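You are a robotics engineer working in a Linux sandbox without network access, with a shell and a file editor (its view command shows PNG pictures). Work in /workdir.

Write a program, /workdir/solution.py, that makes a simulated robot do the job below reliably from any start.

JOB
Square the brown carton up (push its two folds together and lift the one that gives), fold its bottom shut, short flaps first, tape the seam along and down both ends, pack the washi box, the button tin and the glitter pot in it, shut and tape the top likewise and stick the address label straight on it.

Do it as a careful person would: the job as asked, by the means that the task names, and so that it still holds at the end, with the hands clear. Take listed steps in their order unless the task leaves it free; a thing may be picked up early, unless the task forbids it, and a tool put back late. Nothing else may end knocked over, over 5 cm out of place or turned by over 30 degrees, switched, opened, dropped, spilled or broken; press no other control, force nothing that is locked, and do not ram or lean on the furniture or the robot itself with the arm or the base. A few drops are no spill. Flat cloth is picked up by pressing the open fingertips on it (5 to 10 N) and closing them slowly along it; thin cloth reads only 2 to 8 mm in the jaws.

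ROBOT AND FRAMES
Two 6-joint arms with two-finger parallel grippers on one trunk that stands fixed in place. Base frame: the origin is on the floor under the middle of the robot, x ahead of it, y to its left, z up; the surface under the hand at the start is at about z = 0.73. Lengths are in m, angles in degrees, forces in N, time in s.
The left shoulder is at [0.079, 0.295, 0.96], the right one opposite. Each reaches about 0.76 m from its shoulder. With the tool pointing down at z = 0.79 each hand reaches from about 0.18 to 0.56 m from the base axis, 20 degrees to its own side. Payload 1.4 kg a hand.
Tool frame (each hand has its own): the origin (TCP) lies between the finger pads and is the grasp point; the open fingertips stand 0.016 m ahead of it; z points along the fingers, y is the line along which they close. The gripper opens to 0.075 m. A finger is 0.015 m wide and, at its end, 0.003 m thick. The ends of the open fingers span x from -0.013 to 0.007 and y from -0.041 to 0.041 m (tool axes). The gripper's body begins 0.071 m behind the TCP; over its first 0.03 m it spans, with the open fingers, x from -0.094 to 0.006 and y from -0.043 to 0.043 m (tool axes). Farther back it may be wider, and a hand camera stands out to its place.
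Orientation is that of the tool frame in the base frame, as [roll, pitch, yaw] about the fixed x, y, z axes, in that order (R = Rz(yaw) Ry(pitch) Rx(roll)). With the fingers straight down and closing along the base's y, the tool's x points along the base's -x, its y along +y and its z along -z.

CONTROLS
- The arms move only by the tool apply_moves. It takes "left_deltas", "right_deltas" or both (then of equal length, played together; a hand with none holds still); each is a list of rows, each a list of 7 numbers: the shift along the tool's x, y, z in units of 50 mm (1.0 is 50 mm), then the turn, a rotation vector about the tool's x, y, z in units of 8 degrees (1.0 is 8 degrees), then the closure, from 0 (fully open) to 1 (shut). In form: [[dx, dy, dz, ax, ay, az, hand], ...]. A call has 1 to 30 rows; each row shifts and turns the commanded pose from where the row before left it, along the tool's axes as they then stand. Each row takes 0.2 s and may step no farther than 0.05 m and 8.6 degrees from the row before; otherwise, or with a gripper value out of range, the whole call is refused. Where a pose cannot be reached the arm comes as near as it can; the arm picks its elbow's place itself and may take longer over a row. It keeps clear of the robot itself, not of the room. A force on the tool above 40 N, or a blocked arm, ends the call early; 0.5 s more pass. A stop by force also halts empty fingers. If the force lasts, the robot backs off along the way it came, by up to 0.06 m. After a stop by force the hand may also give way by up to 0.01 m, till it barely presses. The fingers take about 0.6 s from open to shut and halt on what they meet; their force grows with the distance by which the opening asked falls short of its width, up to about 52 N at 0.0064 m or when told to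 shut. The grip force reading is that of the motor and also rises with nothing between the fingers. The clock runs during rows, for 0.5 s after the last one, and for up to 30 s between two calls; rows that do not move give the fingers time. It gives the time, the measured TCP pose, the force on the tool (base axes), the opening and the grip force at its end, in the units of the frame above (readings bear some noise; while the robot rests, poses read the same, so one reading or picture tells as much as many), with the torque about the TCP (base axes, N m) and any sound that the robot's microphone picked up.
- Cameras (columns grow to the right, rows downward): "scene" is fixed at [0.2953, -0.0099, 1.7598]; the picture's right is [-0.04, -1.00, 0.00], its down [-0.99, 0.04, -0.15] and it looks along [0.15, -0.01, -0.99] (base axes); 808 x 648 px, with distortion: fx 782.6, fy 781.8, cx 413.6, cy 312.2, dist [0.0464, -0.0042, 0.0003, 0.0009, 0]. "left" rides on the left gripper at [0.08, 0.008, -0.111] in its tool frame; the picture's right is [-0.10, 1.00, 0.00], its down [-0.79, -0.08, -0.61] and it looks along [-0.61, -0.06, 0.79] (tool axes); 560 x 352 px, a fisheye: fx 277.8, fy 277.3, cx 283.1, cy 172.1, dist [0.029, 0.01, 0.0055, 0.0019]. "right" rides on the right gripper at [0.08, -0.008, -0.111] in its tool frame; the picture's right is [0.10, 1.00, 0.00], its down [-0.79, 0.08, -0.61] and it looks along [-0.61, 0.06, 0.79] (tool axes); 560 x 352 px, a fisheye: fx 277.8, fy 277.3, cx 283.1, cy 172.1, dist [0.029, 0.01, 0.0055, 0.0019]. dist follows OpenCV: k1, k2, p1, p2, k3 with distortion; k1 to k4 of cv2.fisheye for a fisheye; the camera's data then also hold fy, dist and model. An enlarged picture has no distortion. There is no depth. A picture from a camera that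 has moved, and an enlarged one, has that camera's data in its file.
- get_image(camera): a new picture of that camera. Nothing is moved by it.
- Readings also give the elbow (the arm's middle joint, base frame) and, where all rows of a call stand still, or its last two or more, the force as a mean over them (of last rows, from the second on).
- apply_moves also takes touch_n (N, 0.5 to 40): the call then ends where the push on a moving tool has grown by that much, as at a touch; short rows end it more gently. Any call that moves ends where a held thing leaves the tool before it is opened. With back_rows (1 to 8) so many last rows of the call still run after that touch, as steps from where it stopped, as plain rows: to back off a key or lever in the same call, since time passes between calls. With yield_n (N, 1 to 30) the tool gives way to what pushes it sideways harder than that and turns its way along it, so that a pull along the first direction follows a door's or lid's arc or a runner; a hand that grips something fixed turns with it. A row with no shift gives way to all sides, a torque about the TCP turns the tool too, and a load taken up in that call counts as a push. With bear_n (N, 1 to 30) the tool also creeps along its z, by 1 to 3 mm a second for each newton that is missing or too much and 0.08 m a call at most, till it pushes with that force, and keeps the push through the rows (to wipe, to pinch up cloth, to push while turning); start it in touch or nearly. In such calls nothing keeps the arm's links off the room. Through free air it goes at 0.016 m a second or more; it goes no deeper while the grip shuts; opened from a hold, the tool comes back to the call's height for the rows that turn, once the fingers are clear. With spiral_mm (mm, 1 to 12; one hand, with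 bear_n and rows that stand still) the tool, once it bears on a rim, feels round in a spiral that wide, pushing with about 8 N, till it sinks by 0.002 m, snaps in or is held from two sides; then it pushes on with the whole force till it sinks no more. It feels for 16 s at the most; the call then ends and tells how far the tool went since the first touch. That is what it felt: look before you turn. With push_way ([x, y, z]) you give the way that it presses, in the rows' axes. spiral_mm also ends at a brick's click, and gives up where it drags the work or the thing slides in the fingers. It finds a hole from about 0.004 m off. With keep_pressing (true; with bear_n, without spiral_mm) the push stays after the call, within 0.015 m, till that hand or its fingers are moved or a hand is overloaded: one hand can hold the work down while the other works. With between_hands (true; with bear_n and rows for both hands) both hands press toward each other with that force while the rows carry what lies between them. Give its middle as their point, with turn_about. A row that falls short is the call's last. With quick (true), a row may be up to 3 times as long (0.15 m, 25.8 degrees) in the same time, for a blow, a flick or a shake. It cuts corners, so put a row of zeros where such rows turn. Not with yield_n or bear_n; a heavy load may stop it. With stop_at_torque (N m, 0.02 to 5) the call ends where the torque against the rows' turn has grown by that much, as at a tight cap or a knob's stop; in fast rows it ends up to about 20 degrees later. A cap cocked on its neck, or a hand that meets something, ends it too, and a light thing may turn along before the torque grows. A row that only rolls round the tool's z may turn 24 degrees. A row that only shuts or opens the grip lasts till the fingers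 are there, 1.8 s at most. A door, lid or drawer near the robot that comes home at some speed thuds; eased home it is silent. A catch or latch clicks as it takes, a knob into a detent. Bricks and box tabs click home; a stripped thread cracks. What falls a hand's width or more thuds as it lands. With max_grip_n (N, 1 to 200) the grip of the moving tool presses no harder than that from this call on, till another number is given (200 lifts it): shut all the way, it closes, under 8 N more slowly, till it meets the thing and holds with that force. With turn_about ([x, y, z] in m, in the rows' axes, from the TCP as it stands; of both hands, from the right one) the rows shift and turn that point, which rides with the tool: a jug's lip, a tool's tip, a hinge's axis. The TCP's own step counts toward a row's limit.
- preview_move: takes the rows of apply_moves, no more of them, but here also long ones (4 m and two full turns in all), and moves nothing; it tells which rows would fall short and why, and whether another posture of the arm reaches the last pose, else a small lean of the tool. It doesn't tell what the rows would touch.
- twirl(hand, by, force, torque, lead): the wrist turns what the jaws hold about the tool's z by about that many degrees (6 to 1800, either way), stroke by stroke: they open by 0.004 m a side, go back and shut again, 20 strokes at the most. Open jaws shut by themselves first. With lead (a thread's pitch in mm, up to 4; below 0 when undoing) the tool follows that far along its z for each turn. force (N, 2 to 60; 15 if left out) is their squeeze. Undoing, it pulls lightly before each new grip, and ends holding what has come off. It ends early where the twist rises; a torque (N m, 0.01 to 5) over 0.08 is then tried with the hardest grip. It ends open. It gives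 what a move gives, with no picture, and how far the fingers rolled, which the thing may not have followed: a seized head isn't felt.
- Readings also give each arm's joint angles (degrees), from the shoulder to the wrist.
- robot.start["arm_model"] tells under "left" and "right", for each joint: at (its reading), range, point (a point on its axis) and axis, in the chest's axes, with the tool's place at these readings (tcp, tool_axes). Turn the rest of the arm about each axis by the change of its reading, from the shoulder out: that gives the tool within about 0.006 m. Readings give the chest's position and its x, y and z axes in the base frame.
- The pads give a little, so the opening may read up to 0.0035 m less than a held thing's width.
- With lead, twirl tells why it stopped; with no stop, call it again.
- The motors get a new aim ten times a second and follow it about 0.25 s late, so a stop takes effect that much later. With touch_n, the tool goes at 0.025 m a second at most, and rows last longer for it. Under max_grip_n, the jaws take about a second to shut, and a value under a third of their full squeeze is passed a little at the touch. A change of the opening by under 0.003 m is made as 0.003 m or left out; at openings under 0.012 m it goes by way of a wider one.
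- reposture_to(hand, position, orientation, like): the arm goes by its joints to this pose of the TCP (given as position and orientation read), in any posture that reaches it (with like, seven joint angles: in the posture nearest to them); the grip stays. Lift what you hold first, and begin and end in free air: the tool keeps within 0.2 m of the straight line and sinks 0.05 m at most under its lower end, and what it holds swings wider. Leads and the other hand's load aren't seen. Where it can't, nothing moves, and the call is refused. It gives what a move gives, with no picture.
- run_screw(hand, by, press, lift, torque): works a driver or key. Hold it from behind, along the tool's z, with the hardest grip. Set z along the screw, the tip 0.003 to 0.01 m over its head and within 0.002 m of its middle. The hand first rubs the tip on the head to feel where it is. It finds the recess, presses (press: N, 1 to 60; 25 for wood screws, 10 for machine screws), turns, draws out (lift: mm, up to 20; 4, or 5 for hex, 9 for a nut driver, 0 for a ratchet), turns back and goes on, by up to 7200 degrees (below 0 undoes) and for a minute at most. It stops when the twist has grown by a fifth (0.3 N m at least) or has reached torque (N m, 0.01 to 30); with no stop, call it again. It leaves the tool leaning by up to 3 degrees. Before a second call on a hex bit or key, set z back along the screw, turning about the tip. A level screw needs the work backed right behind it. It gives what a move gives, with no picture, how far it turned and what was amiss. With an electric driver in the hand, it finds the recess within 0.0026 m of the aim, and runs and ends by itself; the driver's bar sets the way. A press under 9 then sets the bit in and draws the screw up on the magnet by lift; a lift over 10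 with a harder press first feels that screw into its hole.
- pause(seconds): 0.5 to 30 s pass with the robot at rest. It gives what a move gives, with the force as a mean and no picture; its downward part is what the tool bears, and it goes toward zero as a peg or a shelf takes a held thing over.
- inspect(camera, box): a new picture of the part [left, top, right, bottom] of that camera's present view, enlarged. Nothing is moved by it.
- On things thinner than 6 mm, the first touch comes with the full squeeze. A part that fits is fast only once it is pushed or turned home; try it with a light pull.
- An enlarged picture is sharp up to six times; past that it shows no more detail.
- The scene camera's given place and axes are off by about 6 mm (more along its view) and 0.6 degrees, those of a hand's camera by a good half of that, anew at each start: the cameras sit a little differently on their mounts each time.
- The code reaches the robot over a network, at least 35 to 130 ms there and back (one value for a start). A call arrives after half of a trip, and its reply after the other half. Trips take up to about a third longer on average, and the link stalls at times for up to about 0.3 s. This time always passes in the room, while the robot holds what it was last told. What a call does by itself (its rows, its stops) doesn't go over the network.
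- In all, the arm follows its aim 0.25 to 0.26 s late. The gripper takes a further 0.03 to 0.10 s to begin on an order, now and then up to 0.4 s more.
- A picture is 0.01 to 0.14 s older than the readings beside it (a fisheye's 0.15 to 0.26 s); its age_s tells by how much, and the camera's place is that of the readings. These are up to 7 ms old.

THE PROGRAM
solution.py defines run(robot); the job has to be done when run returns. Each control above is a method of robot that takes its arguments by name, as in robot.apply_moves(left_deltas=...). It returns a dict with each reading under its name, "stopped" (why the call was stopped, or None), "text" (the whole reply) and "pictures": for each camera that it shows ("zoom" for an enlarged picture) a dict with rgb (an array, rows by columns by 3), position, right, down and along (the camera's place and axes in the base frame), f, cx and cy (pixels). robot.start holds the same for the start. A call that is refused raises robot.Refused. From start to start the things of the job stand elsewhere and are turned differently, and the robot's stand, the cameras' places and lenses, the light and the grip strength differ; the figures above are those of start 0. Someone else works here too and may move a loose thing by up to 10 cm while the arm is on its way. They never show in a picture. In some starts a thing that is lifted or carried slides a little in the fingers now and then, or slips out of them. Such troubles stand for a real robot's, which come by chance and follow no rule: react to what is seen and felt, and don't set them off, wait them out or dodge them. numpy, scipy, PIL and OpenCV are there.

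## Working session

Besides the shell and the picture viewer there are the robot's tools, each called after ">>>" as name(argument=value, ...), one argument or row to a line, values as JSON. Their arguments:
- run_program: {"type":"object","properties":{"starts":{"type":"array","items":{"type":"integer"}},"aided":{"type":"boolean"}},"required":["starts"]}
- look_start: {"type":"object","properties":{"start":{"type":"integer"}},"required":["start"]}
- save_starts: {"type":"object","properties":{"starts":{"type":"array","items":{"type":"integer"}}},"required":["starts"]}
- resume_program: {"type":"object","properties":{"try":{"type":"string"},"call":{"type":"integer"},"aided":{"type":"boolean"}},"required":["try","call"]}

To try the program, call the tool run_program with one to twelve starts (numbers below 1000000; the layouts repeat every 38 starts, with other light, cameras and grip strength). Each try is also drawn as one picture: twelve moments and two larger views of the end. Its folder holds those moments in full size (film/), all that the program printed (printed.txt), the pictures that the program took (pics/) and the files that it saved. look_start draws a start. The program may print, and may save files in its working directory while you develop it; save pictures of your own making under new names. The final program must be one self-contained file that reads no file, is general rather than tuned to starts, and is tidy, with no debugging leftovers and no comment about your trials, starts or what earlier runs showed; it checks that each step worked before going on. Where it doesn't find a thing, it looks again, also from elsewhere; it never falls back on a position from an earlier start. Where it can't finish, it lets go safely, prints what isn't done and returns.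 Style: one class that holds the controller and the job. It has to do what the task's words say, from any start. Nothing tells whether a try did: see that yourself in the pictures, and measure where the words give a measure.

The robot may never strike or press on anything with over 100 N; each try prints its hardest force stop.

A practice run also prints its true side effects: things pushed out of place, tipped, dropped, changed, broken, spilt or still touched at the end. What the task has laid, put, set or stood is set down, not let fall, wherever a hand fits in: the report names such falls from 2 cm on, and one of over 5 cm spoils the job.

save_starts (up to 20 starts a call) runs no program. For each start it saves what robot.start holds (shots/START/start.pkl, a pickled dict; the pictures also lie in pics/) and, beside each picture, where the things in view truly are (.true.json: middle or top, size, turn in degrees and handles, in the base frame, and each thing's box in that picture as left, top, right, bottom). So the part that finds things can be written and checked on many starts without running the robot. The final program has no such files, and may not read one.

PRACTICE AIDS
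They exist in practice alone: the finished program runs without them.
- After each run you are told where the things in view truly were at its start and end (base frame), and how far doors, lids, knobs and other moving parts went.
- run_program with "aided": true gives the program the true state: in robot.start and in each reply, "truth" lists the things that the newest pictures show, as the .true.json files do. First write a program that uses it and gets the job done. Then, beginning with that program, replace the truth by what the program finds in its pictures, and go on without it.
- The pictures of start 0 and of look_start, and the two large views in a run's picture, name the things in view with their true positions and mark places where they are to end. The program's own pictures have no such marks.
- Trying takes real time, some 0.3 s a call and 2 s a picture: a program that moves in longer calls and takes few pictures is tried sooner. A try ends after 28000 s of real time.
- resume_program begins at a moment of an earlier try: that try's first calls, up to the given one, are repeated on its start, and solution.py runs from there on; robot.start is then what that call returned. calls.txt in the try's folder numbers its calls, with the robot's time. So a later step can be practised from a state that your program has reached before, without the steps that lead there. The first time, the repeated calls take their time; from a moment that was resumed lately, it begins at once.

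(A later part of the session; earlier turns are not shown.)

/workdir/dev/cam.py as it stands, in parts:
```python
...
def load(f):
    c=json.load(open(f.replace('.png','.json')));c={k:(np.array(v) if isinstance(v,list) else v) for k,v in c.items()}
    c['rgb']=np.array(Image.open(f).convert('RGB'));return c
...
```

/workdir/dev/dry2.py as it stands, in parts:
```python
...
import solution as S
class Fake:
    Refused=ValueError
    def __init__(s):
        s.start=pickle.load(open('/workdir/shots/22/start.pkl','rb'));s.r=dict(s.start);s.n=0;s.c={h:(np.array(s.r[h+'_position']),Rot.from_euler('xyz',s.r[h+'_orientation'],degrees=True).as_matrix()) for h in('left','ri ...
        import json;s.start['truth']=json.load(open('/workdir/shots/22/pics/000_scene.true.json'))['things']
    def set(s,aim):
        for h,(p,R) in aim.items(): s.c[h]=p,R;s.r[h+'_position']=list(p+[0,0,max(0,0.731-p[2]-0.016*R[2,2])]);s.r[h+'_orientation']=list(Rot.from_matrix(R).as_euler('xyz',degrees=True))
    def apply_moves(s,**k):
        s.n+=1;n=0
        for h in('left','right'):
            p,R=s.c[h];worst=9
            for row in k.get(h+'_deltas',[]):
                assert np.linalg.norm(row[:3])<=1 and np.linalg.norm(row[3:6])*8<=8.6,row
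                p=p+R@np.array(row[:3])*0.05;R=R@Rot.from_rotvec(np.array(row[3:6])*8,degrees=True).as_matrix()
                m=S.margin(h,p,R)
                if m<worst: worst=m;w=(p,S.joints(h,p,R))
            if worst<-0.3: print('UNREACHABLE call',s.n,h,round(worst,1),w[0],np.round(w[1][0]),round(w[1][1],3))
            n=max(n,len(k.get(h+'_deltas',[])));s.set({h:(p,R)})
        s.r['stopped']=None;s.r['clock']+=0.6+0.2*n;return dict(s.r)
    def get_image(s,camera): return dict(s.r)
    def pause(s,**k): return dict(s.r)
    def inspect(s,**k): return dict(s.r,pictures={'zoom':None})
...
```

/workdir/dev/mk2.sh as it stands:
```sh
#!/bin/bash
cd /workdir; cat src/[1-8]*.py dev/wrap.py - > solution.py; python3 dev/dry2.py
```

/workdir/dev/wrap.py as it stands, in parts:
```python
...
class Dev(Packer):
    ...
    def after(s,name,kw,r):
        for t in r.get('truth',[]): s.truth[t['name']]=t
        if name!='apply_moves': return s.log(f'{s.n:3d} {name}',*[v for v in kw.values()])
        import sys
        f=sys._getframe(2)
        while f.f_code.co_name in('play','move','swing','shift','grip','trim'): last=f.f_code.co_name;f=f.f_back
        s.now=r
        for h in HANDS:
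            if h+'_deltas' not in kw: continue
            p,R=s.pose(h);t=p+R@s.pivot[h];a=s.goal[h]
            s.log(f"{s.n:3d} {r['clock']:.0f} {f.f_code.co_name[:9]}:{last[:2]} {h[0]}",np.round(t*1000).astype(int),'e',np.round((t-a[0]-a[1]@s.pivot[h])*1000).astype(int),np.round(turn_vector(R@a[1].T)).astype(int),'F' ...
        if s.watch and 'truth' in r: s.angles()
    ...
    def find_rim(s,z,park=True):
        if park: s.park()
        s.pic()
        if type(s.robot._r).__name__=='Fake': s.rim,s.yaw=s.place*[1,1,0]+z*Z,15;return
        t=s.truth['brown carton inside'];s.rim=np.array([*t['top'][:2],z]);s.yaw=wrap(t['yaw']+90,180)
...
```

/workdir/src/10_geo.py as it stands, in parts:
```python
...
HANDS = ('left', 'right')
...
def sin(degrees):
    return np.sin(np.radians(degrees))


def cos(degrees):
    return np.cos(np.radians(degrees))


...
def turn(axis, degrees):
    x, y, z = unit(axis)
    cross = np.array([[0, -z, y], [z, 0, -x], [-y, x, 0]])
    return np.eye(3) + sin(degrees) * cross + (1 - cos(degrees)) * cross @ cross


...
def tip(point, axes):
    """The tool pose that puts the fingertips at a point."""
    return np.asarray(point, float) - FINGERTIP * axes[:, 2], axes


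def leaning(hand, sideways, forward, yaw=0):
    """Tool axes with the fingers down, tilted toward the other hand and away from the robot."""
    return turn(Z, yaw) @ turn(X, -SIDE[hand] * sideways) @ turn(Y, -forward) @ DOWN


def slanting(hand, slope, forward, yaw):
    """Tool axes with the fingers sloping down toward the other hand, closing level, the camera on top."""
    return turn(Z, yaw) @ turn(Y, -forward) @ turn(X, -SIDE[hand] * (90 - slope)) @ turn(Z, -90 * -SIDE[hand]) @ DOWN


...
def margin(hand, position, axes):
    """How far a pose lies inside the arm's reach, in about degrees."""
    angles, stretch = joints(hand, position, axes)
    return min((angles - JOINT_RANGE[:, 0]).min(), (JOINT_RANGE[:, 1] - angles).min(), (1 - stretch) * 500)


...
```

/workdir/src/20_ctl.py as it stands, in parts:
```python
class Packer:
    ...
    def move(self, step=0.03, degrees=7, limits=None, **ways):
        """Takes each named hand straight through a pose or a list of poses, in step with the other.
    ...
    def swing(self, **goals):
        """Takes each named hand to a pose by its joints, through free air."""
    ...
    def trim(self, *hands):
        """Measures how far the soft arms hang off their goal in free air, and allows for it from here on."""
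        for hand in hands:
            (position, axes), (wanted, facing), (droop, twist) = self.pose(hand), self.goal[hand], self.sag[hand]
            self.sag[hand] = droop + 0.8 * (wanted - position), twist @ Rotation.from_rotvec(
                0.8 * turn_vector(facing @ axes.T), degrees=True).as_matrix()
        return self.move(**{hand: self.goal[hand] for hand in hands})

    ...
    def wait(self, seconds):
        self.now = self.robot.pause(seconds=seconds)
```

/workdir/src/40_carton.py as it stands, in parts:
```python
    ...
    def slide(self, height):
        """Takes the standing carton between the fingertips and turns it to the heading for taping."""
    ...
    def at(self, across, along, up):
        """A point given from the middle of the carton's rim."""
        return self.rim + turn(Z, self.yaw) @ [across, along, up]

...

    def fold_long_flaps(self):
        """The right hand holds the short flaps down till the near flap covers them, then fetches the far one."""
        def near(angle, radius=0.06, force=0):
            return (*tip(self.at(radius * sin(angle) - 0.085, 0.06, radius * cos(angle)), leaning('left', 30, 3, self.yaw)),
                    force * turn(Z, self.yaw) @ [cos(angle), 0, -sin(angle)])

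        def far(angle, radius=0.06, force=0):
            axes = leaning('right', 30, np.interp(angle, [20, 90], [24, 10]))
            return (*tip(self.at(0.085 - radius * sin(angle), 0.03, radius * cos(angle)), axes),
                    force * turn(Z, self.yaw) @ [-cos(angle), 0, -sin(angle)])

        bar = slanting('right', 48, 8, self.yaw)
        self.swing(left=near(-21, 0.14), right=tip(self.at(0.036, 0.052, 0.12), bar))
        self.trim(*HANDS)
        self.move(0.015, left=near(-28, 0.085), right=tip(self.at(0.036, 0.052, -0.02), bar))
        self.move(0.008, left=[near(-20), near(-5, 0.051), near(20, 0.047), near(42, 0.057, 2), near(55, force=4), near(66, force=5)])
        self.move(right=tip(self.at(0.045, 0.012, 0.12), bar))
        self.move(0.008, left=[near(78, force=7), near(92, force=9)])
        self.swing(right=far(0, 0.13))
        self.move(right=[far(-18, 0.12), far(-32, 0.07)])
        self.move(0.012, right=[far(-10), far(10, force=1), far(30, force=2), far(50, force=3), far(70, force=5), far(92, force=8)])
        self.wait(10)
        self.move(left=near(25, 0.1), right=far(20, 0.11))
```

View /workdir/tmp/m.png

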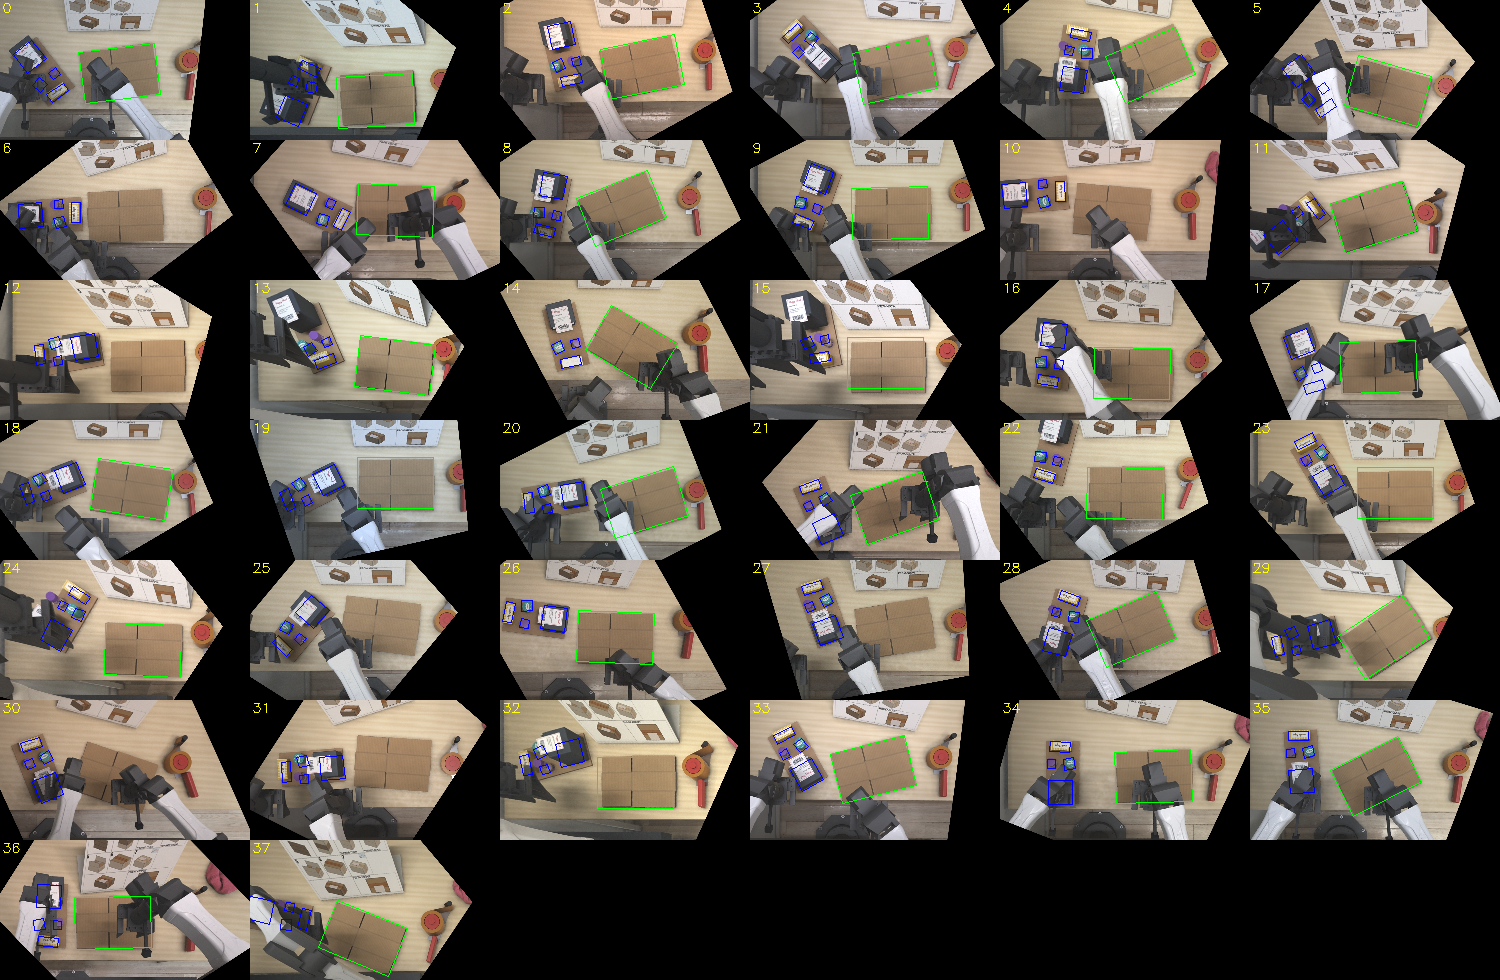

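```bash
cd /workdir && python3 - <<'E'
import re
s=open('src/40_carton.py').read()
i=s.index('    def fold_long_flaps')
s=s[:i]+'''    def fold_long_flaps(self):
        """The left hand holds the short flaps down till the far flap covers them, then fetches the near one."""
        def near(angle, radius=0.06, force=0):
            return (*tip(self.at(radius * sin(angle) - 0.085, 0.04, radius * cos(angle)), leaning('left', 30, 3)),
                    force * turn(Z, self.yaw) @ [cos(angle), 0, -sin(angle)])

        def far(angle, radius=0.06, force=0):
            axes = leaning('right', 30, np.interp(angle, [20, 90], [24, 10]))
            return (*tip(self.at(0.085 - radius * sin(angle), -0.03, radius * cos(angle)), axes),
                    force * turn(Z, self.yaw) @ [-cos(angle), 0, -sin(angle)])

        def bar(across, up):
            return tip(self.at(across, -0.052, up), slanting('left', 50, 6, self.yaw))

        self.swing(left=bar(-0.012, 0.12), right=far(0, 0.13))
        self.trim(*HANDS)
        self.move(0.015, left=[bar(-0.012, 0.035), bar(-0.028, 0.025), bar(-0.028, -0.02)],
                  right=[far(-18, 0.12), far(-32, 0.07), far(-20)])
        self.move(0.01, right=[far(10, force=1), far(30, force=2), far(50, force=3), far(70, force=4)])
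        self.move(left=bar(-0.028, 0.12))
        self.move(0.008, right=far(92, force=9))
        self.swing(left=near(-21, 0.14))
        self.move(left=near(-28, 0.085))
        self.move(0.01, left=[near(-20), near(-5, 0.051), near(20, 0.047), near(42, 0.057, 2), near(66, force=4), near(92, force=8)])
        self.wait(10)
        self.move(left=near(25, 0.1), right=far(20, 0.11))
'''
open('src/40_carton.py','w').write(s)
E
dev/mk2.sh <<'E'
def run(robot):
    b=Dev(robot,54,83)
    b.fold_long_flaps();b.find_rim(0.911);b.slide(0.87);b.find_rim(0.911)
E
```

```text
eased call 1 left 22 [ 44.  43.  50.  53.  66. 139.] 0.95
eased call 3 left 20 [ 44.  43.  70.  34.  66. 139.] 0.882
eased call 3 left 22 [ 45.  40.  77.  29.  67. 140.] 0.853
eased call 3 left 22 [ 45.  43.  82.  21.  67. 140.] 0.829
eased call 5 left 21 [ 45.  39.  57.  50.  67. 140.] 0.93
dry ok 18 calls 37 s
```

>>> resume_program(
  try="054_start22",
  call=83,
  aided=true,
)

```text
start 22: the program ran to its end; ended at 221 s after 21 calls; force stops 1, the hardest at 46 N; side effects: none; picture: runs/059_start22/film.png
truly, at the start (base frame, m): brown carton middle [0.484, -0.094, 0.732], turned -91.0 degrees; washi box middle [0.57, 0.227, 0.75], turned -108.0 degrees; brown carton inside top [0.442, -0.094, 0.813], turned -91.0 degrees; button tin middle [0.664, 0.248, 0.752], turned -95.0 degrees; glitter pot middle [0.641, 0.162, 0.761], turned -105.0 degrees; address label middle [0.765, 0.175, 0.811], turned -105.0 degrees; brown carton left bottom flap middle [0.4, -0.063, 0.738], turned to 0.0 degrees (shut 90.0, open 0.0); brown carton front bottom flap middle [0.395, -0.093, 0.732], turned to 0.0 degrees (shut 90.0, open 0.0); brown carton back bottom flap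 middle [0.393, -0.253, 0.741], turned to 0.0 degrees (shut 90.0, open 0.0); brown carton left wall middle [0.485, -0.064, 0.738], turned to 2.0 degrees (shut 90.0, open 0.0); brown carton back wall middle [0.482, -0.254, 0.741], turned to 178.0 degrees (shut 90.0, open 0.0); brown carton left top flap middle [0.57, -0.065, 0.738], turned to 0.0 degrees (shut 90.0, open 0.0); brown carton front top flap middle [0.573, -0.095, 0.732], turned to 0.0 degrees (shut 90.0, open 0.0); brown carton back top flap middle [0.571, -0.255, 0.741], turned to 0.0 degrees (shut 90.0, open 0.0)
truly, at the end (base frame, m): brown carton middle [0.376, -0.171, 0.859], turned -70.0 degrees; washi box middle [0.57, 0.227, 0.75], turned -108.0 degrees; brown carton inside top [0.453, -0.144, 0.901], turned -70.0 degrees; button tin middle [0.664, 0.248, 0.752], turned -95.0 degrees; glitter pot middle [0.641, 0.162, 0.761], turned -105.0 degrees; address label middle [0.765, 0.175, 0.811], turned -105.0 degrees; red tape gun middle [0.469, -0.6, 0.759], turned 22.0 degrees; brown carton right wall middle [0.492, -0.252, 0.859], turned to 87.6 degrees (shut 90.0, open 0.0); brown carton right bottom flap middle [0.48, -0.215, 0.916], turned to 71.1 degrees (shut 90.0, open 0.0); brown carton front bottom flap middle [0.376, -0.171, 0.948], turned to 0.4 degrees (shut 90.0, open 0.0); brown carton right top flap middle [0.492, -0.252, 0.774], turned to -0.1 degrees (shut 90.0, open 0.0); brown carton front top flap middle [0.373, -0.172, 0.77], turned to -4.6 degrees (shut 90.0, open 0.0); brown carton left wall middle [0.417, -0.041, 0.859], turned to 87.6 degrees (shut 90.0, open 0.0); brown carton back bottom flap middle [0.532, -0.122, 0.948], turned to 0.3 degrees (shut 90.0, open 0.0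); brown carton left bottom flap middle [0.428, -0.079, 0.912], turned to 77.6 degrees (shut 90.0, open 0.0)
truly, parts that move: brown carton left bottom flap turns from 90 (shut) to 0 (open) degrees: 0 at the start, 0 to 121.6 on the way, 77.6 at the end; brown carton front bottom flap turns from 90 (shut) to 0 (open) degrees: 0 at the start, -1.5 to 9.9 on the way, 0.4 at the end; brown carton back bottom flap turns from 90 (shut) to 0 (open) degrees: 0 at the start, -2.9 to 11.3 on the way, 0.3 at the end; brown carton left wall turns from 90 (shut) to 0 (open) degrees: 2 at the start, 2 to 92.4 on the way, 87.6 at the end; brown carton back wall turns from 90 (shut) to 0 (open) degrees: 178 at the start, 87.6 to 178 on the way, 92.4 at the end; brown carton left top flap turns from 90 (shut) to 0 (open) degrees: 0 at the start, 0 to 0 on the way, 0 at the end; brown carton front top flap turns from 90 (shut) to 0 (open) degrees: 0 at the start, -5.5 to 2.5 on the way, -4.6 at the end; brown carton back top flap turns from 90 (shut) to 0 (open) degrees: 0 at the start, -2.2 to 10.8 on the way, 1.8 at the end
```

```bash
cd /workdir && dev/lg 50 140 | head -32
```

```text
runs/059_start22
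 84 172 fold_long:sw l [423 -188 1024] e [-1 2 -3] [1 -1 0] F [3 -1 2] o 0 m 3 
 84 172 fold_long:sw r [518 -168 1036] e [-3 0 -1] [0 0 1] F [-5 -2 -2] o 0 m 25 
 wall 88 B [78,72,-2,-3] T [0,0,0,1] [0.435,-0.137,0.901] -89.0 90
 85 173 fold_long:tr l [426 -193 1032] e [2 -3 5] [-1 -1 0] F [-7 5 -3] o 0 m 2 
 85 173 fold_long:tr r [521 -168 1036] e [0 0 -1] [0 0 0] F [-1 0 -1] o 0 m 25 
 86 176 fold_long:mo l [407 -192 895] e [-1 -2 8] [-1 1 0] F [2 -2 5] o 0 m 4 
 86 176 fold_long:mo r [544 -168 961] e [2 0 -2] [0 0 0] F [7 0 2] o 0 m 40 
 wall 88 B [122,108,-2,0] T [0,0,1,0] [0.434,-0.137,0.901] -89.0 90
 87 180 fold_long:mo r [475 -171 925] e [11 -3 -2] [-1 -2 -2] F [-1 -1 3] o 0 m 39 the left forearm leant:
 wall 92 B [120,107,-1,11] T [0,0,2,-2] [0.395,-0.139,0.901] -105.0 89
 88 181 fold_long:mo l [410 -196 1036] e [2 -6 9] [-4 -1 -2] F [-5 4 -1] o 0 m 3 
 wall 92 B [80,72,-1,2] T [0,0,2,-2] [0.389,-0.119,0.902] -121.0 89
 89 182 fold_long:mo r [463 -176 895] e [2 -8 -9] [-3 0 -1] F [0 0 2] o 0 m 38 
 wall 92 B [78,72,-1,2] T [0,0,2,-1] [0.388,-0.118,0.902] -121.0 89
 90 185 fold_long:sw l [297 -99 1037] e [-3 -1 -1] [0 2 1] F [5 -3 2] o 0 m 21 
 91 186 fold_long:mo l [300 -98 984] e [-11 0 2] [0 2 0] F [2 -3 6] o 0 m 34 
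 wall 91 B [78,72,4,2] T [0,0,2,2] [0.387,-0.121,0.902] -120.0 88
 92 190 fold_long:mo l [330 -110 987] e [-81 -12 82] [-12 20 -6] F [2 -1 9] o 0 m 35 stopped in row 18 (left hand): the force on the tool pa
 wall 89 B [78,72,10,3] T [0,0,2,11] [0.41,-0.131,0.9] -121.0 89
 93 pause 10
 94 203 fold_long:mo l [392 -86 986] e [-1 12 -12] [5 -1 1] F [4 -1 3] o 0 m 11 stops so far:1, the hardest at 46 N
 94 203 fold_long:mo r [513 -182 1011] e [30 -14 1] [-5 -10 -3] F [5 -1 0] o 0 m 36 stops so far:1, the hardest at 46 N
 wall 89 B [78,71,9,6] T [0,0,-6,2] [0.472,-0.135,0.916] -137.0 78
 95 206 park:sw l [328 330 1010] e [-2 0 10] [2 -2 2] F [3 0 1] o 0 m 22 stops so far:1, the hardest at 46 N
 95 206 park:sw r [340 -504 995] e [10 -4 -5] [-3 -7 -3] F [3 -3 2] o 0 m 11 stops so far:1, the hardest at 46 N
 wall 89 B [78,71,1,1] T [0,0,-6,2] [0.478,-0.141,0.901] -146.0 90
 96 get_image scene
 97 209 slide:sw l [621 -35 1005] e [8 14 4] [5 -4 1] F [-6 2 -2] o 0 m 9 stops so far:1, the hardest at 46 N
 97 209 slide:sw r [357 -238 984] e [15 -6 -17] [-4 -7 -1] F [4 -1 1] o 0 m 17 stops so far:1, the hardest at 46 N
 98 210 slide:mo l [616 -46 881] e [20 14 11] [2 -4 0] F [-6 4 0] o 0 m 8 stops so far:1, the hardest at 46 N
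 98 210 slide:mo r [389 -229 860] e [30 -8 -10] [-2 -7 -2] F [0 0 1] o 0 m 47 stops so far:1, the hardest at 46 N
```

```bash
cd /workdir && grep -h "leant" runs/059_start22/log.txt | cut -c1-300; python3 - <<'E'
import re
s=open('src/40_carton.py').read()
i=s.index('    def fold_long_flaps')
s=s[:i]+'''    def fold_long_flaps(self):
        """The right hand holds the short flaps down till the near flap covers them, then fetches the far one."""
        def near(angle, radius=0.058, force=0):
            return (*tip(self.at(radius * sin(angle) - 0.086, 0.012, radius * cos(angle)), leaning('left', 35, 0, self.yaw)),
                    force * turn(Z, self.yaw) @ [cos(angle), 0, -sin(angle)])

        def far(angle, radius=0.06, force=0):
            axes = leaning('right', 35, np.interp(angle, [20, 90], [24, 10]), self.yaw)
            return (*tip(self.at(0.086 - radius * sin(angle), -0.012, radius * cos(angle)), axes),
                    force * turn(Z, self.yaw) @ [-cos(angle), 0, -sin(angle)])

        bar = slanting('right', 50, 4, self.yaw)
        self.swing(left=near(-21, 0.14), right=tip(self.at(0.032, 0.052, 0.12), bar))
        self.trim(*HANDS)
        self.move(0.015, left=near(-28, 0.085), right=tip(self.at(0.032, 0.052, -0.02), bar))
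        self.move(0.008, left=[near(-19, 0.061), near(-6, 0.05), near(20, 0.045), near(46, 0.049)])
        self.move(right=tip(self.at(0.04, 0.012, 0.12), bar))
        self.swing(right=far(0, 0.13))
        self.move(right=[far(-18, 0.12), far(-32, 0.07)])
        self.move(0.012, right=far(5))
        self.move(0.008, left=[near(50, 0.055, 3), near(60, force=5), near(75, force=6), near(92, force=9)],
                  right=[far(10, force=2), far(15, force=3), far(15, force=2), far(20, force=1)])
        self.move(0.012, right=[far(35, force=3), far(50, force=4), far(70, force=5), far(92, force=8)])
        self.wait(10)
        self.move(left=near(25, 0.1), right=far(20, 0.11))
'''
open('src/40_carton.py','w').write(s)
E
sed -i 's/str(v)\[:60\]/str(v)[:90]/' dev/wrap.py
dev/mk2.sh <<'E'
def run(robot):
    b=Dev(robot,54,83)
    b.fold_long_flaps();b.find_rim(0.911);b.slide(0.87);b.find_rim(0.911)
E
```

```text
 87 180 fold_long:mo r [ 475 -171  925] e [11 -3 -2] [-1 -2 -2] F [-1 -1  3] o 0 m 39  the left forearm leant:
dry ok 19 calls 39 s
```

```bash
cd /workdir && sed -i "s/{k\[:22\]}:/{k[:70]}:/; s/and 'allow' not in k/and 'allow' not in k and 'so far' not in k/" dev/wrap.py && dev/mk2.sh <<'E'
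def run(robot):
    b=Dev(robot,54,83)
    b.fold_long_flaps();b.find_rim(0.911);b.slide(0.87);b.find_rim(0.911)
E
grep -n -i "leant" runs/059_start22/calls.txt runs/059_start22/printed.txt | cut -c1-400; python3 - <<'E'
import pickle
f=open('/workdir/runs/059_start22/state.pkl','rb')
try:
    while True:
        n,d,r=pickle.load(f)
        if n in(87,92): print(n,{k:v for k,v in r.items() if not k.startswith(('left_','right_','chest'))})
except EOFError: pass
E
```

```text
dry ok 19 calls 39 s
87 {'stopped': None, 'clock': 179.6, "right joints allow a turn about the tool's z of": [100.0, -130.0], 'the left forearm leant on something, up to 7 N': ''}
92 {'stopped': 'stopped in row 18 (left hand): the force on the tool passed its limit at 46 N (the readings are from after the stop); the commanded pose is now the measured one', 'clock': 190.5, "left joints allow a turn about the tool's z of": [170.0, -70.0], 'stops so far': '1, the hardest at 46 N', 'stopped in row 18 (left hand)': 'the force on the tool passed its limit at 46 N (the readings are from after the stop); the commanded pose is now the measured one'}
```

>>> resume_program(
  try="054_start22",
  call=83,
  aided=true,
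)

```text
start 22: the program ran to its end; ended at 221 s after 22 calls; force stops 0; side effects: none; picture: runs/060_start22/film.png
truly, at the start (base frame, m): brown carton middle [0.484, -0.094, 0.732], turned -91.0 degrees; washi box middle [0.57, 0.227, 0.75], turned -108.0 degrees; brown carton inside top [0.442, -0.094, 0.813], turned -91.0 degrees; button tin middle [0.664, 0.248, 0.752], turned -95.0 degrees; glitter pot middle [0.641, 0.162, 0.761], turned -105.0 degrees; address label middle [0.765, 0.175, 0.811], turned -105.0 degrees; brown carton left bottom flap middle [0.4, -0.063, 0.738], turned to 0.0 degrees (shut 90.0, open 0.0); brown carton front bottom flap middle [0.395, -0.093, 0.732], turned to 0.0 degrees (shut 90.0, open 0.0); brown carton back bottom flap middle [0.393, -0.253, 0.741], turned to 0.0 degrees (shut 90.0, open 0.0); brown carton left wall middle [0.485, -0.064, 0.738], turned to 2.0 degrees (shut 90.0, open 0.0); brown carton back wall middle [0.482, -0.254, 0.741], turned to 178.0 degrees (shut 90.0, open 0.0); brown carton left top flap middle [0.57, -0.065, 0.738], turned to 0.0 degrees (shut 90.0, open 0.0); brown carton front top flap middle [0.573, -0.095, 0.732], turned to 0.0 degrees (shut 90.0, open 0.0); brown carton back top flap middle [0.571, -0.255, 0.741], turned to 0.0 degrees (shut 90.0, open 0.0)
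truly, at the end (base frame, m): brown carton middle [0.366, -0.173, 0.859], turned -75.0 degrees; washi box middle [0.57, 0.227, 0.75], turned -108.0 degrees; brown carton inside top [0.445, -0.152, 0.901], turned -75.0 degrees; button tin middle [0.664, 0.248, 0.752], turned -95.0 degrees; glitter pot middle [0.641, 0.162, 0.761], turned -105.0 degrees; address label middle [0.765, 0.175, 0.811], turned -105.0 degrees; red tape gun middle [0.469, -0.6, 0.759], turned 22.0 degrees; brown carton right wall middle [0.474, -0.257, 0.859], turned to 91.8 degrees (shut 90.0, open 0.0); brown carton right bottom flap middle [0.462, -0.218, 0.904], turned to 88.7 degrees (shut 90.0, open 0.0); brown carton front bottom flap middle [0.397, -0.165, 0.932], turned to 52.2 degrees (shut 90.0, open 0.0); brown carton right top flap middle [0.474, -0.257, 0.774], turned to 0.0 degrees (shut 90.0, open 0.0); brown carton front top flap middle [0.367, -0.173, 0.77], turned to 0.6 degrees (shut 90.0, open 0.0); brown carton left wall middle [0.415, -0.041, 0.859], turned to 91.8 degrees (shut 90.0, open 0.0); brown carton back bottom flap middle [0.516, -0.127, 0.947], turned to 9.5 degrees (shut 90.0, open 0.0); brown carton left bottom flap middle [0.427, -0.08, 0.906], turned to 85.9 degrees (shut 90.0, open 0.0)
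truly, parts that move: brown carton left bottom flap turns from 90 (shut) to 0 (open) degrees: 0 at the start, 0 to 100.5 on the way, 85.9 at the end; brown carton front bottom flap turns from 90 (shut) to 0 (open) degrees: 0 at the start, -1.5 to 90.3 on the way, 52.2 at the end; brown carton back bottom flap turns from 90 (shut) to 0 (open) degrees: 0 at the start, -2.9 to 21.8 on the way, 9.5 at the end; brown carton left wall turns from 90 (shut) to 0 (open) degrees: 2 at the start, 2 to 92.3 on the way, 91.8 at the end; brown carton back wall turns from 90 (shut) to 0 (open) degrees: 178 at the start, 87.7 to 178 on the way, 88.2 at the end; brown carton left top flap turns from 90 (shut) to 0 (open) degrees: 0 at the start, 0 to 0 on the way, 0 at the end; brown carton front top flap turns from 90 (shut) to 0 (open) degrees: 0 at the start, -2.6 to 6.3 on the way, 0.6 at the end; brown carton back top flap turns from 90 (shut) to 0 (open) degrees: 0 at the start, -2.6 to 8.4 on the way, -0.3 at the end
```

```bash
cd /workdir && dev/lg 50 140 | head -32
```

```text
runs/060_start22
 84 173 fold_long:sw l [300 -125 1034] e [0 1 -4] [1 0 0] F [6 -5 3] o 0 m 25 
 84 173 fold_long:sw r [466 -88 1023] e [-2 -2 -4] [-1 -1 1] F [-5 -2 -1] o 0 m 17 
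 wall 88 B [78,72,-2,-3] T [0,0,0,1] [0.435,-0.137,0.901] -89.0 90
 85 174 fold_long:tr l [299 -125 1037] e [-1 1 -1] [0 0 0] F [3 -4 2] o 0 m 25 
 85 174 fold_long:tr r [468 -86 1026] e [0 0 -1] [0 0 0] F [0 0 0] o 0 m 16 
 86 176 fold_long:mo l [308 -125 984] e [-2 1 2] [0 0 0] F [2 -2 1] o 0 m 38 
 86 176 fold_long:mo r [469 -85 895] e [1 1 8] [1 1 -1] F [-1 0 6] o 0 m 16 
 wall 88 B [99,110,-2,-2] T [0,0,0,3] [0.438,-0.137,0.901] -89.0 90
 87 180 fold_long:mo l [363 -133 967] e [-23 -7 26] [-5 3 -4] F [-16 9 14] o 0 m 34 
 wall 92 B [100,113,21,-1] T [0,0,-3,8] [0.449,-0.148,0.901] -90.0 90
 88 181 fold_long:mo r [483 -126 1028] e [7 0 1] [0 -1 -1] F [-5 1 -1] o 0 m 13 
 wall 92 B [82,88,33,-1] T [0,0,-2,8] [0.448,-0.148,0.901] -90.0 90
 89 184 fold_long:sw r [519 -148 1034] e [-3 2 -3] [1 2 -1] F [6 0 2] o 0 m 30 
 wall 92 B [82,88,34,-1] T [0,0,-2,8] [0.448,-0.148,0.901] -90.0 90
 90 186 fold_long:mo r [556 -147 963] e [-4 3 -4] [1 1 0] F [7 -1 2] o 0 m 41 
 wall 92 B [83,88,36,0] T [0,0,-1,7] [0.447,-0.148,0.901] -90.0 90
 91 187 fold_long:mo r [535 -151 971] e [18 -1 4] [0 -4 -1] F [10 -2 3] o 0 m 47 
 wall 92 B [83,88,37,5] T [0,0,2,1] [0.438,-0.149,0.901] -92.0 90
 92 190 fold_long:mo l [392 -133 914] e [-16 -7 9] [-3 4 -2] F [-3 -2 8] o 0 m 32 
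 92 190 fold_long:mo r [517 -150 969] e [16 0 6] [0 -4 0] F [8 -2 6] o 0 m 49 
 wall 92 B [90,90,88,17] T [0,0,1,2] [0.439,-0.149,0.901] -93.0 90
 93 192 fold_long:mo r [509 -151 915] e [47 -1 11] [0 -12 -1] F [9 0 14] o 0 m 41 
 wall 92 B [90,90,90,22] T [0,0,6,-2] [0.428,-0.148,0.901] -97.0 90
 94 pause 10
 95 204 fold_long:mo l [397 -133 1005] e [5 -7 8] [-2 -2 0] F [-4 3 -2] o 0 m 5 
 95 204 fold_long:mo r [486 -149 1006] e [2 1 -5] [0 -1 1] F [2 -1 -1] o 0 m 40 
 wall 92 B [86,89,53,10] T [0,0,1,-1] [0.408,-0.135,0.901] -110.0 90
 96 207 park:sw l [326 326 1000] e [-4 -4 0] [-1 1 1] F [4 0 1] o 0 m 22 
 96 207 park:sw r [333 -501 998] e [3 -1 -2] [0 -1 -1] F [0 1 -2] o 0 m 11 
 97 get_image scene
 98 210 slide:sw l [460 21 1001] e [-4 3 0] [1 0 0] F [-5 2 -1] o 0 m 33 
```

```bash
cd /workdir && python3 - <<'E'
s=open('dev/dry2.py').read()
s=s.replace("""        s.n+=1;n=0
""","""        s.n+=1;n=0;W={h:[s.c[h]] for h in s.c}
""").replace("""                m=S.margin(h,p,R)
""","""                m=S.margin(h,p,R);W[h].append((p,R));s.g[h]=row[6]
""").replace("""        s.r['stopped']=None;""","""        G=[]
        for i in range(n+1):
            l,r=[W[h][min(i,len(W[h])-1)] for h in('left','right')]
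            A=C['arm_pts']('left',*l,s.g['left']);B=C['arm_pts']('right',*r,s.g['right'])
            if DEV and DEV[0].load['right'][1].any() and DEV[0].load['right'][0][0]>0: B=B+C['gun_pts'](*r)
            G.append(C['gap'](A,B))
        if min(G)<0.015: print('close call',s.n+(DEV[0].n0 if DEV else 0),'row',int(np.argmin(G)),'of',n,round(min(G)*1000),'mm')
        s.r['stopped']=None;""").replace("class Fake:","C={};exec(open('/workdir/dev/caps.py').read(),C);DEV=[]\ni0=S.Dev.__init__\ndef init(s,*a,**k):\n    i0(s,*a,**k);s.n0=s.n;DEV.append(s)\nS.Dev.__init__=init\nclass Fake:\n    g={'left':0,'right':0}")
open('dev/dry2.py','w').write(s)
s=open('src/40_carton.py').read()
s=s.replace("""self.at(radius * sin(angle) - 0.086, 0.012, radius * cos(angle)), leaning('left', 35, 0, self.yaw)),""","""self.at(radius * sin(angle) - 0.086, 0.07, radius * cos(angle)), axes),""")
s=s.replace("""        def near(angle, radius=0.058, force=0):
""","""        def near(angle, radius=0.058, force=0):
            axes = leaning('left', 35, np.interp(angle, [46, 75], [3, 28]), self.yaw)
""").replace("-0.012, radius * cos(angle)), axes)","0.04, radius * cos(angle)), axes)").replace("bar = slanting('right', 50, 4, self.yaw)","bar = slanting('right', 48, 4, self.yaw)").replace("self.at(0.032, 0.052,","self.at(0.032, 0.05,")
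open('src/40_carton.py','w').write(s)
E
dev/mk2.sh <<'E'
def run(robot):
    b=Dev(robot,54,83)
    b.fold_long_flaps();b.find_rim(0.911);b.slide(0.87);b.find_rim(0.911)
E
```

```text
dry ok 19 calls 39 s
```

```bash
cd /workdir && cp solution.py tmp/keep.py && cp runs/060_start22/solution.py solution.py && python3 dev/dry2.py; cp tmp/keep.py solution.py
```

```text
close call 87 row 12 of 13 -22 mm
close call 88 row 0 of 5 -19 mm
close call 89 row 0 of 12 15 mm
dry ok 19 calls 39 s
```

>>> resume_program(
  try="054_start22",
  call=83,
  aided=true,
)

```text
start 22: the program ran to its end; ended at 221 s after 22 calls; force stops 0; side effects: none; picture: runs/061_start22/film.png
truly, at the start (base frame, m): brown carton middle [0.484, -0.094, 0.732], turned -91.0 degrees; washi box middle [0.57, 0.227, 0.75], turned -108.0 degrees; brown carton inside top [0.442, -0.094, 0.813], turned -91.0 degrees; button tin middle [0.664, 0.248, 0.752], turned -95.0 degrees; glitter pot middle [0.641, 0.162, 0.761], turned -105.0 degrees; address label middle [0.765, 0.175, 0.811], turned -105.0 degrees; brown carton left bottom flap middle [0.4, -0.063, 0.738], turned to 0.0 degrees (shut 90.0, open 0.0); brown carton front bottom flap middle [0.395, -0.093, 0.732], turned to 0.0 degrees (shut 90.0, open 0.0); brown carton back bottom flap middle [0.393, -0.253, 0.741], turned to 0.0 degrees (shut 90.0, open 0.0); brown carton left wall middle [0.485, -0.064, 0.738], turned to 2.0 degrees (shut 90.0, open 0.0); brown carton back wall middle [0.482, -0.254, 0.741], turned to 178.0 degrees (shut 90.0, open 0.0); brown carton left top flap middle [0.57, -0.065, 0.738], turned to 0.0 degrees (shut 90.0, open 0.0); brown carton front top flap middle [0.573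, -0.095, 0.732], turned to 0.0 degrees (shut 90.0, open 0.0); brown carton back top flap middle [0.571, -0.255, 0.741], turned to 0.0 degrees (shut 90.0, open 0.0)
truly, at the end (base frame, m): brown carton middle [0.364, -0.173, 0.859], turned -74.0 degrees; washi box middle [0.57, 0.227, 0.75], turned -108.0 degrees; brown carton inside top [0.442, -0.15, 0.901], turned -74.0 degrees; button tin middle [0.664, 0.248, 0.752], turned -95.0 degrees; glitter pot middle [0.641, 0.162, 0.761], turned -105.0 degrees; address label middle [0.765, 0.175, 0.811], turned -105.0 degrees; red tape gun middle [0.469, -0.6, 0.759], turned 22.0 degrees; brown carton right wall middle [0.473, -0.257, 0.859], turned to 90.1 degrees (shut 90.0, open 0.0); brown carton right bottom flap middle [0.462, -0.218, 0.905], turned to 87.1 degrees (shut 90.0, open 0.0); brown carton front bottom flap middle [0.378, -0.169, 0.945], turned to 21.9 degrees (shut 90.0, open 0.0); brown carton right top flap middle [0.473, -0.257, 0.774], turned to 0.0 degrees (shut 90.0, open 0.0); brown carton back bottom flap middle [0.49, -0.136, 0.932], turned to 51.9 degrees (shut 90.0, open 0.0); brown carton front top flap middle [0.364, -0.173, 0.77], turned to 0.0 degrees (shut 90.0, open 0.0); brown carton left wall middle [0.412, -0.042, 0.859], turned to 90.1 degrees (shut 90.0, open 0.0); brown carton left bottom flap middle [0.423, -0.081, 0.905], turned to 87.4 degrees (shut 90.0, open 0.0); brown carton back wall middle [0.521, -0.127, 0.859], turned to 89.9 degrees (shut 90.0, open 0.0)
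truly, parts that move: brown carton left bottom flap turns from 90 (shut) to 0 (open) degrees: 0 at the start, 0 to 96.1 on the way, 87.4 at the end; brown carton front bottom flap turns from 90 (shut) to 0 (open) degrees: 0 at the start, -1.5 to 41.4 on the way, 21.9 at the end; brown carton back bottom flap turns from 90 (shut) to 0 (open) degrees: 0 at the start, -2.9 to 90.3 on the way, 51.9 at the end; brown carton left wall turns from 90 (shut) to 0 (open) degrees: 2 at the start, 2 to 90.3 on the way, 90.1 at the end; brown carton back wall turns from 90 (shut) to 0 (open) degrees: 178 at the start, 89.7 to 178 on the way, 89.9 at the end; brown carton left top flap turns from 90 (shut) to 0 (open) degrees: 0 at the start, 0 to 0 on the way, -0 at the end; brown carton front top flap turns from 90 (shut) to 0 (open) degrees: 0 at the start, -11.5 to 0.5 on the way, 0 at the end; brown carton back top flap turns from 90 (shut) to 0 (open) degrees: 0 at the start, 0 to 7.7 on the way, 0.8 at the end
```

```bash
cd /workdir && dev/lg 50 140 | head -32
```

```text
runs/061_start22
 84 173 fold_long:sw l [299 -66 1033] e [-1 2 -4] [1 0 0] F [5 -3 3] o 0 m 30 
 84 173 fold_long:sw r [466 -90 1024] e [-2 -2 -3] [-1 -1 1] F [-2 -2 1] o 0 m 17 
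 wall 88 B [78,72,-2,-3] T [0,0,0,1] [0.435,-0.137,0.901] -89.0 90
 85 174 fold_long:tr l [299 -67 1038] e [-1 1 0] [0 0 0] F [3 -3 2] o 0 m 31 
 85 174 fold_long:tr r [469 -88 1027] e [1 0 0] [0 0 -1] F [-4 0 -1] o 0 m 16 
 86 176 fold_long:mo l [309 -67 986] e [-1 1 4] [0 0 1] F [-2 0 1] o 0 m 43 the right forearm leant on something, up to 7 N:
 86 176 fold_long:mo r [474 -86 899] e [6 2 12] [2 -1 -1] F [-2 0 8] o 0 m 16 the right forearm leant on something, up to 7 N:
 wall 88 B [96,112,-2,-1] T [0,0,0,6] [0.442,-0.136,0.901] -89.0 90
 87 180 fold_long:mo l [381 -74 951] e [-4 -6 10] [-2 1 0] F [-6 4 4] o 0 m 43 the right forearm leant on something, up to 7 N:
 wall 90 B [96,112,40,0] T [0,0,0,8] [0.446,-0.143,0.901] -89.0 90
 88 181 fold_long:mo r [483 -126 1029] e [7 0 2] [1 -1 -2] F [-4 1 -2] o 0 m 14 the right forearm leant on something, up to 4 N:
 wall 90 B [86,87,40,0] T [0,0,0,7] [0.446,-0.143,0.901] -89.0 90
 89 184 fold_long:sw r [518 -97 1037] e [-4 1 0] [1 2 -1] F [-7 -1 -3] o 0 m 32 
 90 186 fold_long:mo r [555 -97 963] e [-4 1 -4] [0 2 0] F [7 2 1] o 0 m 43 
 91 187 fold_long:mo r [526 -102 967] e [9 -4 0] [0 -2 0] F [7 -2 3] o 0 m 50 
 wall 90 B [86,87,41,11] T [0,0,0,1] [0.431,-0.147,0.903] -96.0 90
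 92 190 fold_long:mo l [385 -66 899] e [-23 2 -6] [1 5 -3] F [-7 6 16] o 0 m 67 
 92 190 fold_long:mo r [528 -107 965] e [27 -9 2] [-2 -6 -2] F [13 -2 1] o 0 m 52 
 wall 90 B [84,84,26,26] T [0,0,-12,1] [0.454,-0.145,0.903] -106.0 88
 93 192 fold_long:mo r [472 -102 905] e [10 -4 1] [0 -2 -1] F [-1 -3 10] o 0 m 45 
 wall 90 B [90,90,23,90] T [0,0,-2,3] [0.459,-0.147,0.901] -107.0 90
 94 pause 10
 95 204 fold_long:mo l [403 -77 1004] e [11 -9 6] [-2 -3 1] F [-5 2 -2] o 0 m 28 
 95 204 fold_long:mo r [487 -97 1007] e [2 1 -3] [0 -1 1] F [1 0 -2] o 0 m 44 
 wall 90 B [87,87,22,52] T [0,0,-1,2] [0.465,-0.149,0.901] -110.0 90
 96 207 park:sw l [333 329 1000] e [3 -1 0] [-1 0 1] F [3 0 2] o 0 m 22 
 96 207 park:sw r [332 -501 1001] e [2 -1 1] [0 -1 -1] F [3 -4 3] o 0 m 11 
 97 get_image scene
 98 210 slide:sw l [522 6 1004] e [1 2 3] [1 -2 -1] F [-7 2 -3] o 0 m 9 
 98 210 slide:sw r [408 -305 997] e [-2 -2 -4] [-1 -1 1] F [-4 3 -1] o 0 m 4 
 99 211 slide:mo l [511 -12 872] e [-3 2 2] [1 0 0] F [0 0 2] o 0 m 50 
```

```bash
cd /workdir && python3 - <<'E'
s=open('src/40_carton.py').read()
i=s.index('    def fold_long_flaps')
s=s[:i]+'''    def fold_long_flaps(self):
        """The right hand holds the short flaps down till the near flap covers them, then fetches the far one."""
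        def near(angle, radius=0.058, force=0, lean=0):
            return (*tip(self.at(radius * sin(angle) - 0.086, 0.07, radius * cos(angle)), leaning('left', 35, lean, self.yaw)),
                    force * turn(Z, self.yaw) @ [cos(angle), 0, -sin(angle)])

        def far(angle, radius=0.06, force=0):
            axes = leaning('right', 35, np.interp(angle, [20, 90], [24, 10]), self.yaw)
            return (*tip(self.at(0.086 - radius * sin(angle), 0.045, radius * cos(angle)), axes),
                    force * turn(Z, self.yaw) @ [-cos(angle), 0, -sin(angle)])

        bar = slanting('right', 48, 8, self.yaw)
        self.swing(left=near(-21, 0.14), right=tip(self.at(0.03, 0.05, 0.12), bar))
        self.trim(*HANDS)
        self.move(0.015, left=near(-28, 0.085), right=tip(self.at(0.03, 0.05, -0.02), bar))
        self.move(0.008, left=[near(-19, 0.061), near(-6, 0.05), near(20, 0.045), near(48, 0.048)])
        self.move(right=tip(self.at(0.04, 0.012, 0.12), bar))
        self.swing(right=far(0, 0.13))
        self.move(right=[far(-18, 0.12), far(-32, 0.07), far(-10)])
        self.move(0.008, left=[near(55, 0.05, 2), near(65, 0.052, 4), near(78, 0.055, 6), near(92, force=9), near(92, force=9, lean=28)],
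                  right=[far(0, force=1), far(2, force=2), far(2, force=1), far(0)])
        self.move(0.012, right=[far(15, force=1), far(35, force=3), far(50, force=4), far(70, force=5), far(92, force=8)])
        self.wait(10)
        self.move(left=near(25, 0.1, lean=15), right=far(20, 0.11))
'''
open('src/40_carton.py','w').write(s)
E
dev/mk2.sh <<'E'
def run(robot):
    b=Dev(robot,54,83)
    b.fold_long_flaps();b.find_rim(0.911);b.slide(0.87);b.find_rim(0.911)
E
```

```text
dry ok 18 calls 38 s
```

>>> resume_program(
  try="054_start22",
  call=83,
  aided=true,
)

```text
start 22: the program ran to its end; ended at 219 s after 21 calls; force stops 0; side effects: none; picture: runs/062_start22/film.png
truly, at the start (base frame, m): brown carton middle [0.484, -0.094, 0.732], turned -91.0 degrees; washi box middle [0.57, 0.227, 0.75], turned -108.0 degrees; brown carton inside top [0.442, -0.094, 0.813], turned -91.0 degrees; button tin middle [0.664, 0.248, 0.752], turned -95.0 degrees; glitter pot middle [0.641, 0.162, 0.761], turned -105.0 degrees; address label middle [0.765, 0.175, 0.811], turned -105.0 degrees; brown carton left bottom flap middle [0.4, -0.063, 0.738], turned to 0.0 degrees (shut 90.0, open 0.0); brown carton front bottom flap middle [0.395, -0.093, 0.732], turned to 0.0 degrees (shut 90.0, open 0.0); brown carton back bottom flap middle [0.393, -0.253, 0.741], turned to 0.0 degrees (shut 90.0, open 0.0); brown carton left wall middle [0.485, -0.064, 0.738], turned to 2.0 degrees (shut 90.0, open 0.0); brown carton back wall middle [0.482, -0.254, 0.741], turned to 178.0 degrees (shut 90.0, open 0.0); brown carton left top flap middle [0.57, -0.065, 0.738], turned to 0.0 degrees (shut 90.0, open 0.0); brown carton front top flap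 middle [0.573, -0.095, 0.732], turned to 0.0 degrees (shut 90.0, open 0.0); brown carton back top flap middle [0.571, -0.255, 0.741], turned to 0.0 degrees (shut 90.0, open 0.0)
truly, at the end (base frame, m): brown carton middle [0.364, -0.17, 0.859], turned -75.0 degrees; washi box middle [0.57, 0.227, 0.75], turned -108.0 degrees; brown carton inside top [0.443, -0.149, 0.901], turned -75.0 degrees; button tin middle [0.664, 0.248, 0.752], turned -95.0 degrees; glitter pot middle [0.641, 0.162, 0.761], turned -105.0 degrees; address label middle [0.765, 0.175, 0.811], turned -105.0 degrees; red tape gun middle [0.469, -0.6, 0.759], turned 22.0 degrees; brown carton right wall middle [0.472, -0.257, 0.859], turned to 89.9 degrees (shut 90.0, open 0.0); brown carton right bottom flap middle [0.462, -0.218, 0.905], turned to 87.3 degrees (shut 90.0, open 0.0); brown carton front bottom flap middle [0.395, -0.162, 0.932], turned to 52.6 degrees (shut 90.0, open 0.0); brown carton right top flap middle [0.472, -0.257, 0.774], turned to 0.0 degrees (shut 90.0, open 0.0); brown carton back bottom flap middle [0.491, -0.136, 0.932], turned to 52.5 degrees (shut 90.0, open 0.0); brown carton front top flap middle [0.364, -0.17, 0.77], turned to -0.4 degrees (shut 90.0, open 0.0); brown carton left wall middle [0.414, -0.041, 0.859], turned to 89.9 degrees (shut 90.0, open 0.0); brown carton left bottom flap middle [0.425, -0.08, 0.905], turned to 87.3 degrees (shut 90.0, open 0.0); brown carton back wall middle [0.522, -0.128, 0.859], turned to 90.1 degrees (shut 90.0, open 0.0)
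truly, parts that move: brown carton left bottom flap turns from 90 (shut) to 0 (open) degrees: 0 at the start, 0 to 100.4 on the way, 87.3 at the end; brown carton front bottom flap turns from 90 (shut) to 0 (open) degrees: 0 at the start, -1.5 to 90.3 on the way, 52.6 at the end; brown carton back bottom flap turns from 90 (shut) to 0 (open) degrees: 0 at the start, -2.9 to 90.3 on the way, 52.5 at the end; brown carton left wall turns from 90 (shut) to 0 (open) degrees: 2 at the start, 2 to 90.6 on the way, 89.9 at the end; brown carton back wall turns from 90 (shut) to 0 (open) degrees: 178 at the start, 89.4 to 178 on the way, 90.1 at the end; brown carton left top flap turns from 90 (shut) to 0 (open) degrees: 0 at the start, 0 to 0 on the way, 0 at the end; brown carton front top flap turns from 90 (shut) to 0 (open) degrees: 0 at the start, -3.7 to 0.2 on the way, -0.4 at the end; brown carton back top flap turns from 90 (shut) to 0 (open) degrees: 0 at the start, 0 to 6.7 on the way, 1.1 at the end
```

```bash
cd /workdir && dev/lg 50 140 | sed -n '7,30p'
```

```text
 86 176 fold_long:mo l [308 -68 985] e [-2 0 3] [0 0 1] F [-2 0 1] o 0 m 39 the right forearm leant on something, up to 4 N:
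 86 176 fold_long:mo r [468 -86 895] e [2 2 8] [2 1 -1] F [-2 0 7] o 0 m 16 the right forearm leant on something, up to 4 N:
 wall 88 B [100,117,-2,-2] T [0,0,0,3] [0.438,-0.137,0.901] -89.0 90
 87 179 fold_long:mo l [381 -74 950] e [-5 -6 11] [-3 1 0] F [-6 5 4] o 0 m 38 
 wall 90 B [100,117,44,-2] T [0,0,0,5] [0.442,-0.143,0.901] -89.0 90
 88 181 fold_long:mo r [484 -125 1026] e [8 1 -1] [1 0 -2] F [-4 1 -2] o 0 m 20 
 wall 90 B [86,86,43,-2] T [0,0,0,4] [0.443,-0.145,0.901] -89.0 90
 89 184 fold_long:sw r [518 -91 1036] e [-4 2 -1] [1 2 -1] F [-6 -2 -3] o 0 m 32 
 90 185 fold_long:mo r [537 -94 964] e [4 -1 -3] [0 0 0] F [5 -1 1] o 0 m 48 
 wall 90 B [87,87,44,8] T [0,0,0,2] [0.439,-0.145,0.901] -91.0 90
 91 189 fold_long:mo l [395 -77 913] e [-13 -9 8] [-3 2 -4] F [-4 8 18] o 0 m 67 
 91 189 fold_long:mo r [530 -94 968] e [8 -1 1] [0 -2 0] F [-4 0 -1] o 0 m 49 
 wall 90 B [90,90,90,10] T [0,0,-1,4] [0.436,-0.147,0.901] -93.0 90
 92 192 fold_long:mo r [477 -91 906] e [15 2 1] [1 -3 -1] F [-1 -1 9] o 0 m 45 
 wall 91 B [90,90,90,90] T [0,0,-4,6] [0.441,-0.148,0.901] -93.0 90
 93 pause 10
 94 204 fold_long:mo l [398 -74 1005] e [6 -6 7] [-2 -2 1] F [-5 2 -2] o 0 m 45 
 94 204 fold_long:mo r [486 -94 1006] e [1 -1 -4] [0 -1 1] F [0 -1 -2] o 0 m 44 
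 wall 90 B [88,88,53,53] T [0,0,-1,2] [0.436,-0.148,0.901] -93.0 90
 95 207 park:sw l [332 329 1000] e [2 -1 0] [-1 0 0] F [4 1 2] o 0 m 22 
 95 207 park:sw r [333 -498 995] e [3 2 -5] [1 0 -1] F [0 0 -2] o 0 m 11 
 96 get_image scene
 97 209 slide:sw l [442 17 1000] e [-3 2 -1] [1 -1 -1] F [-4 1 -2] o 0 m 36 
 97 209 slide:sw r [427 -316 998] e [-1 -4 -3] [-1 -1 1] F [-4 1 -2] o 0 m 5 
```

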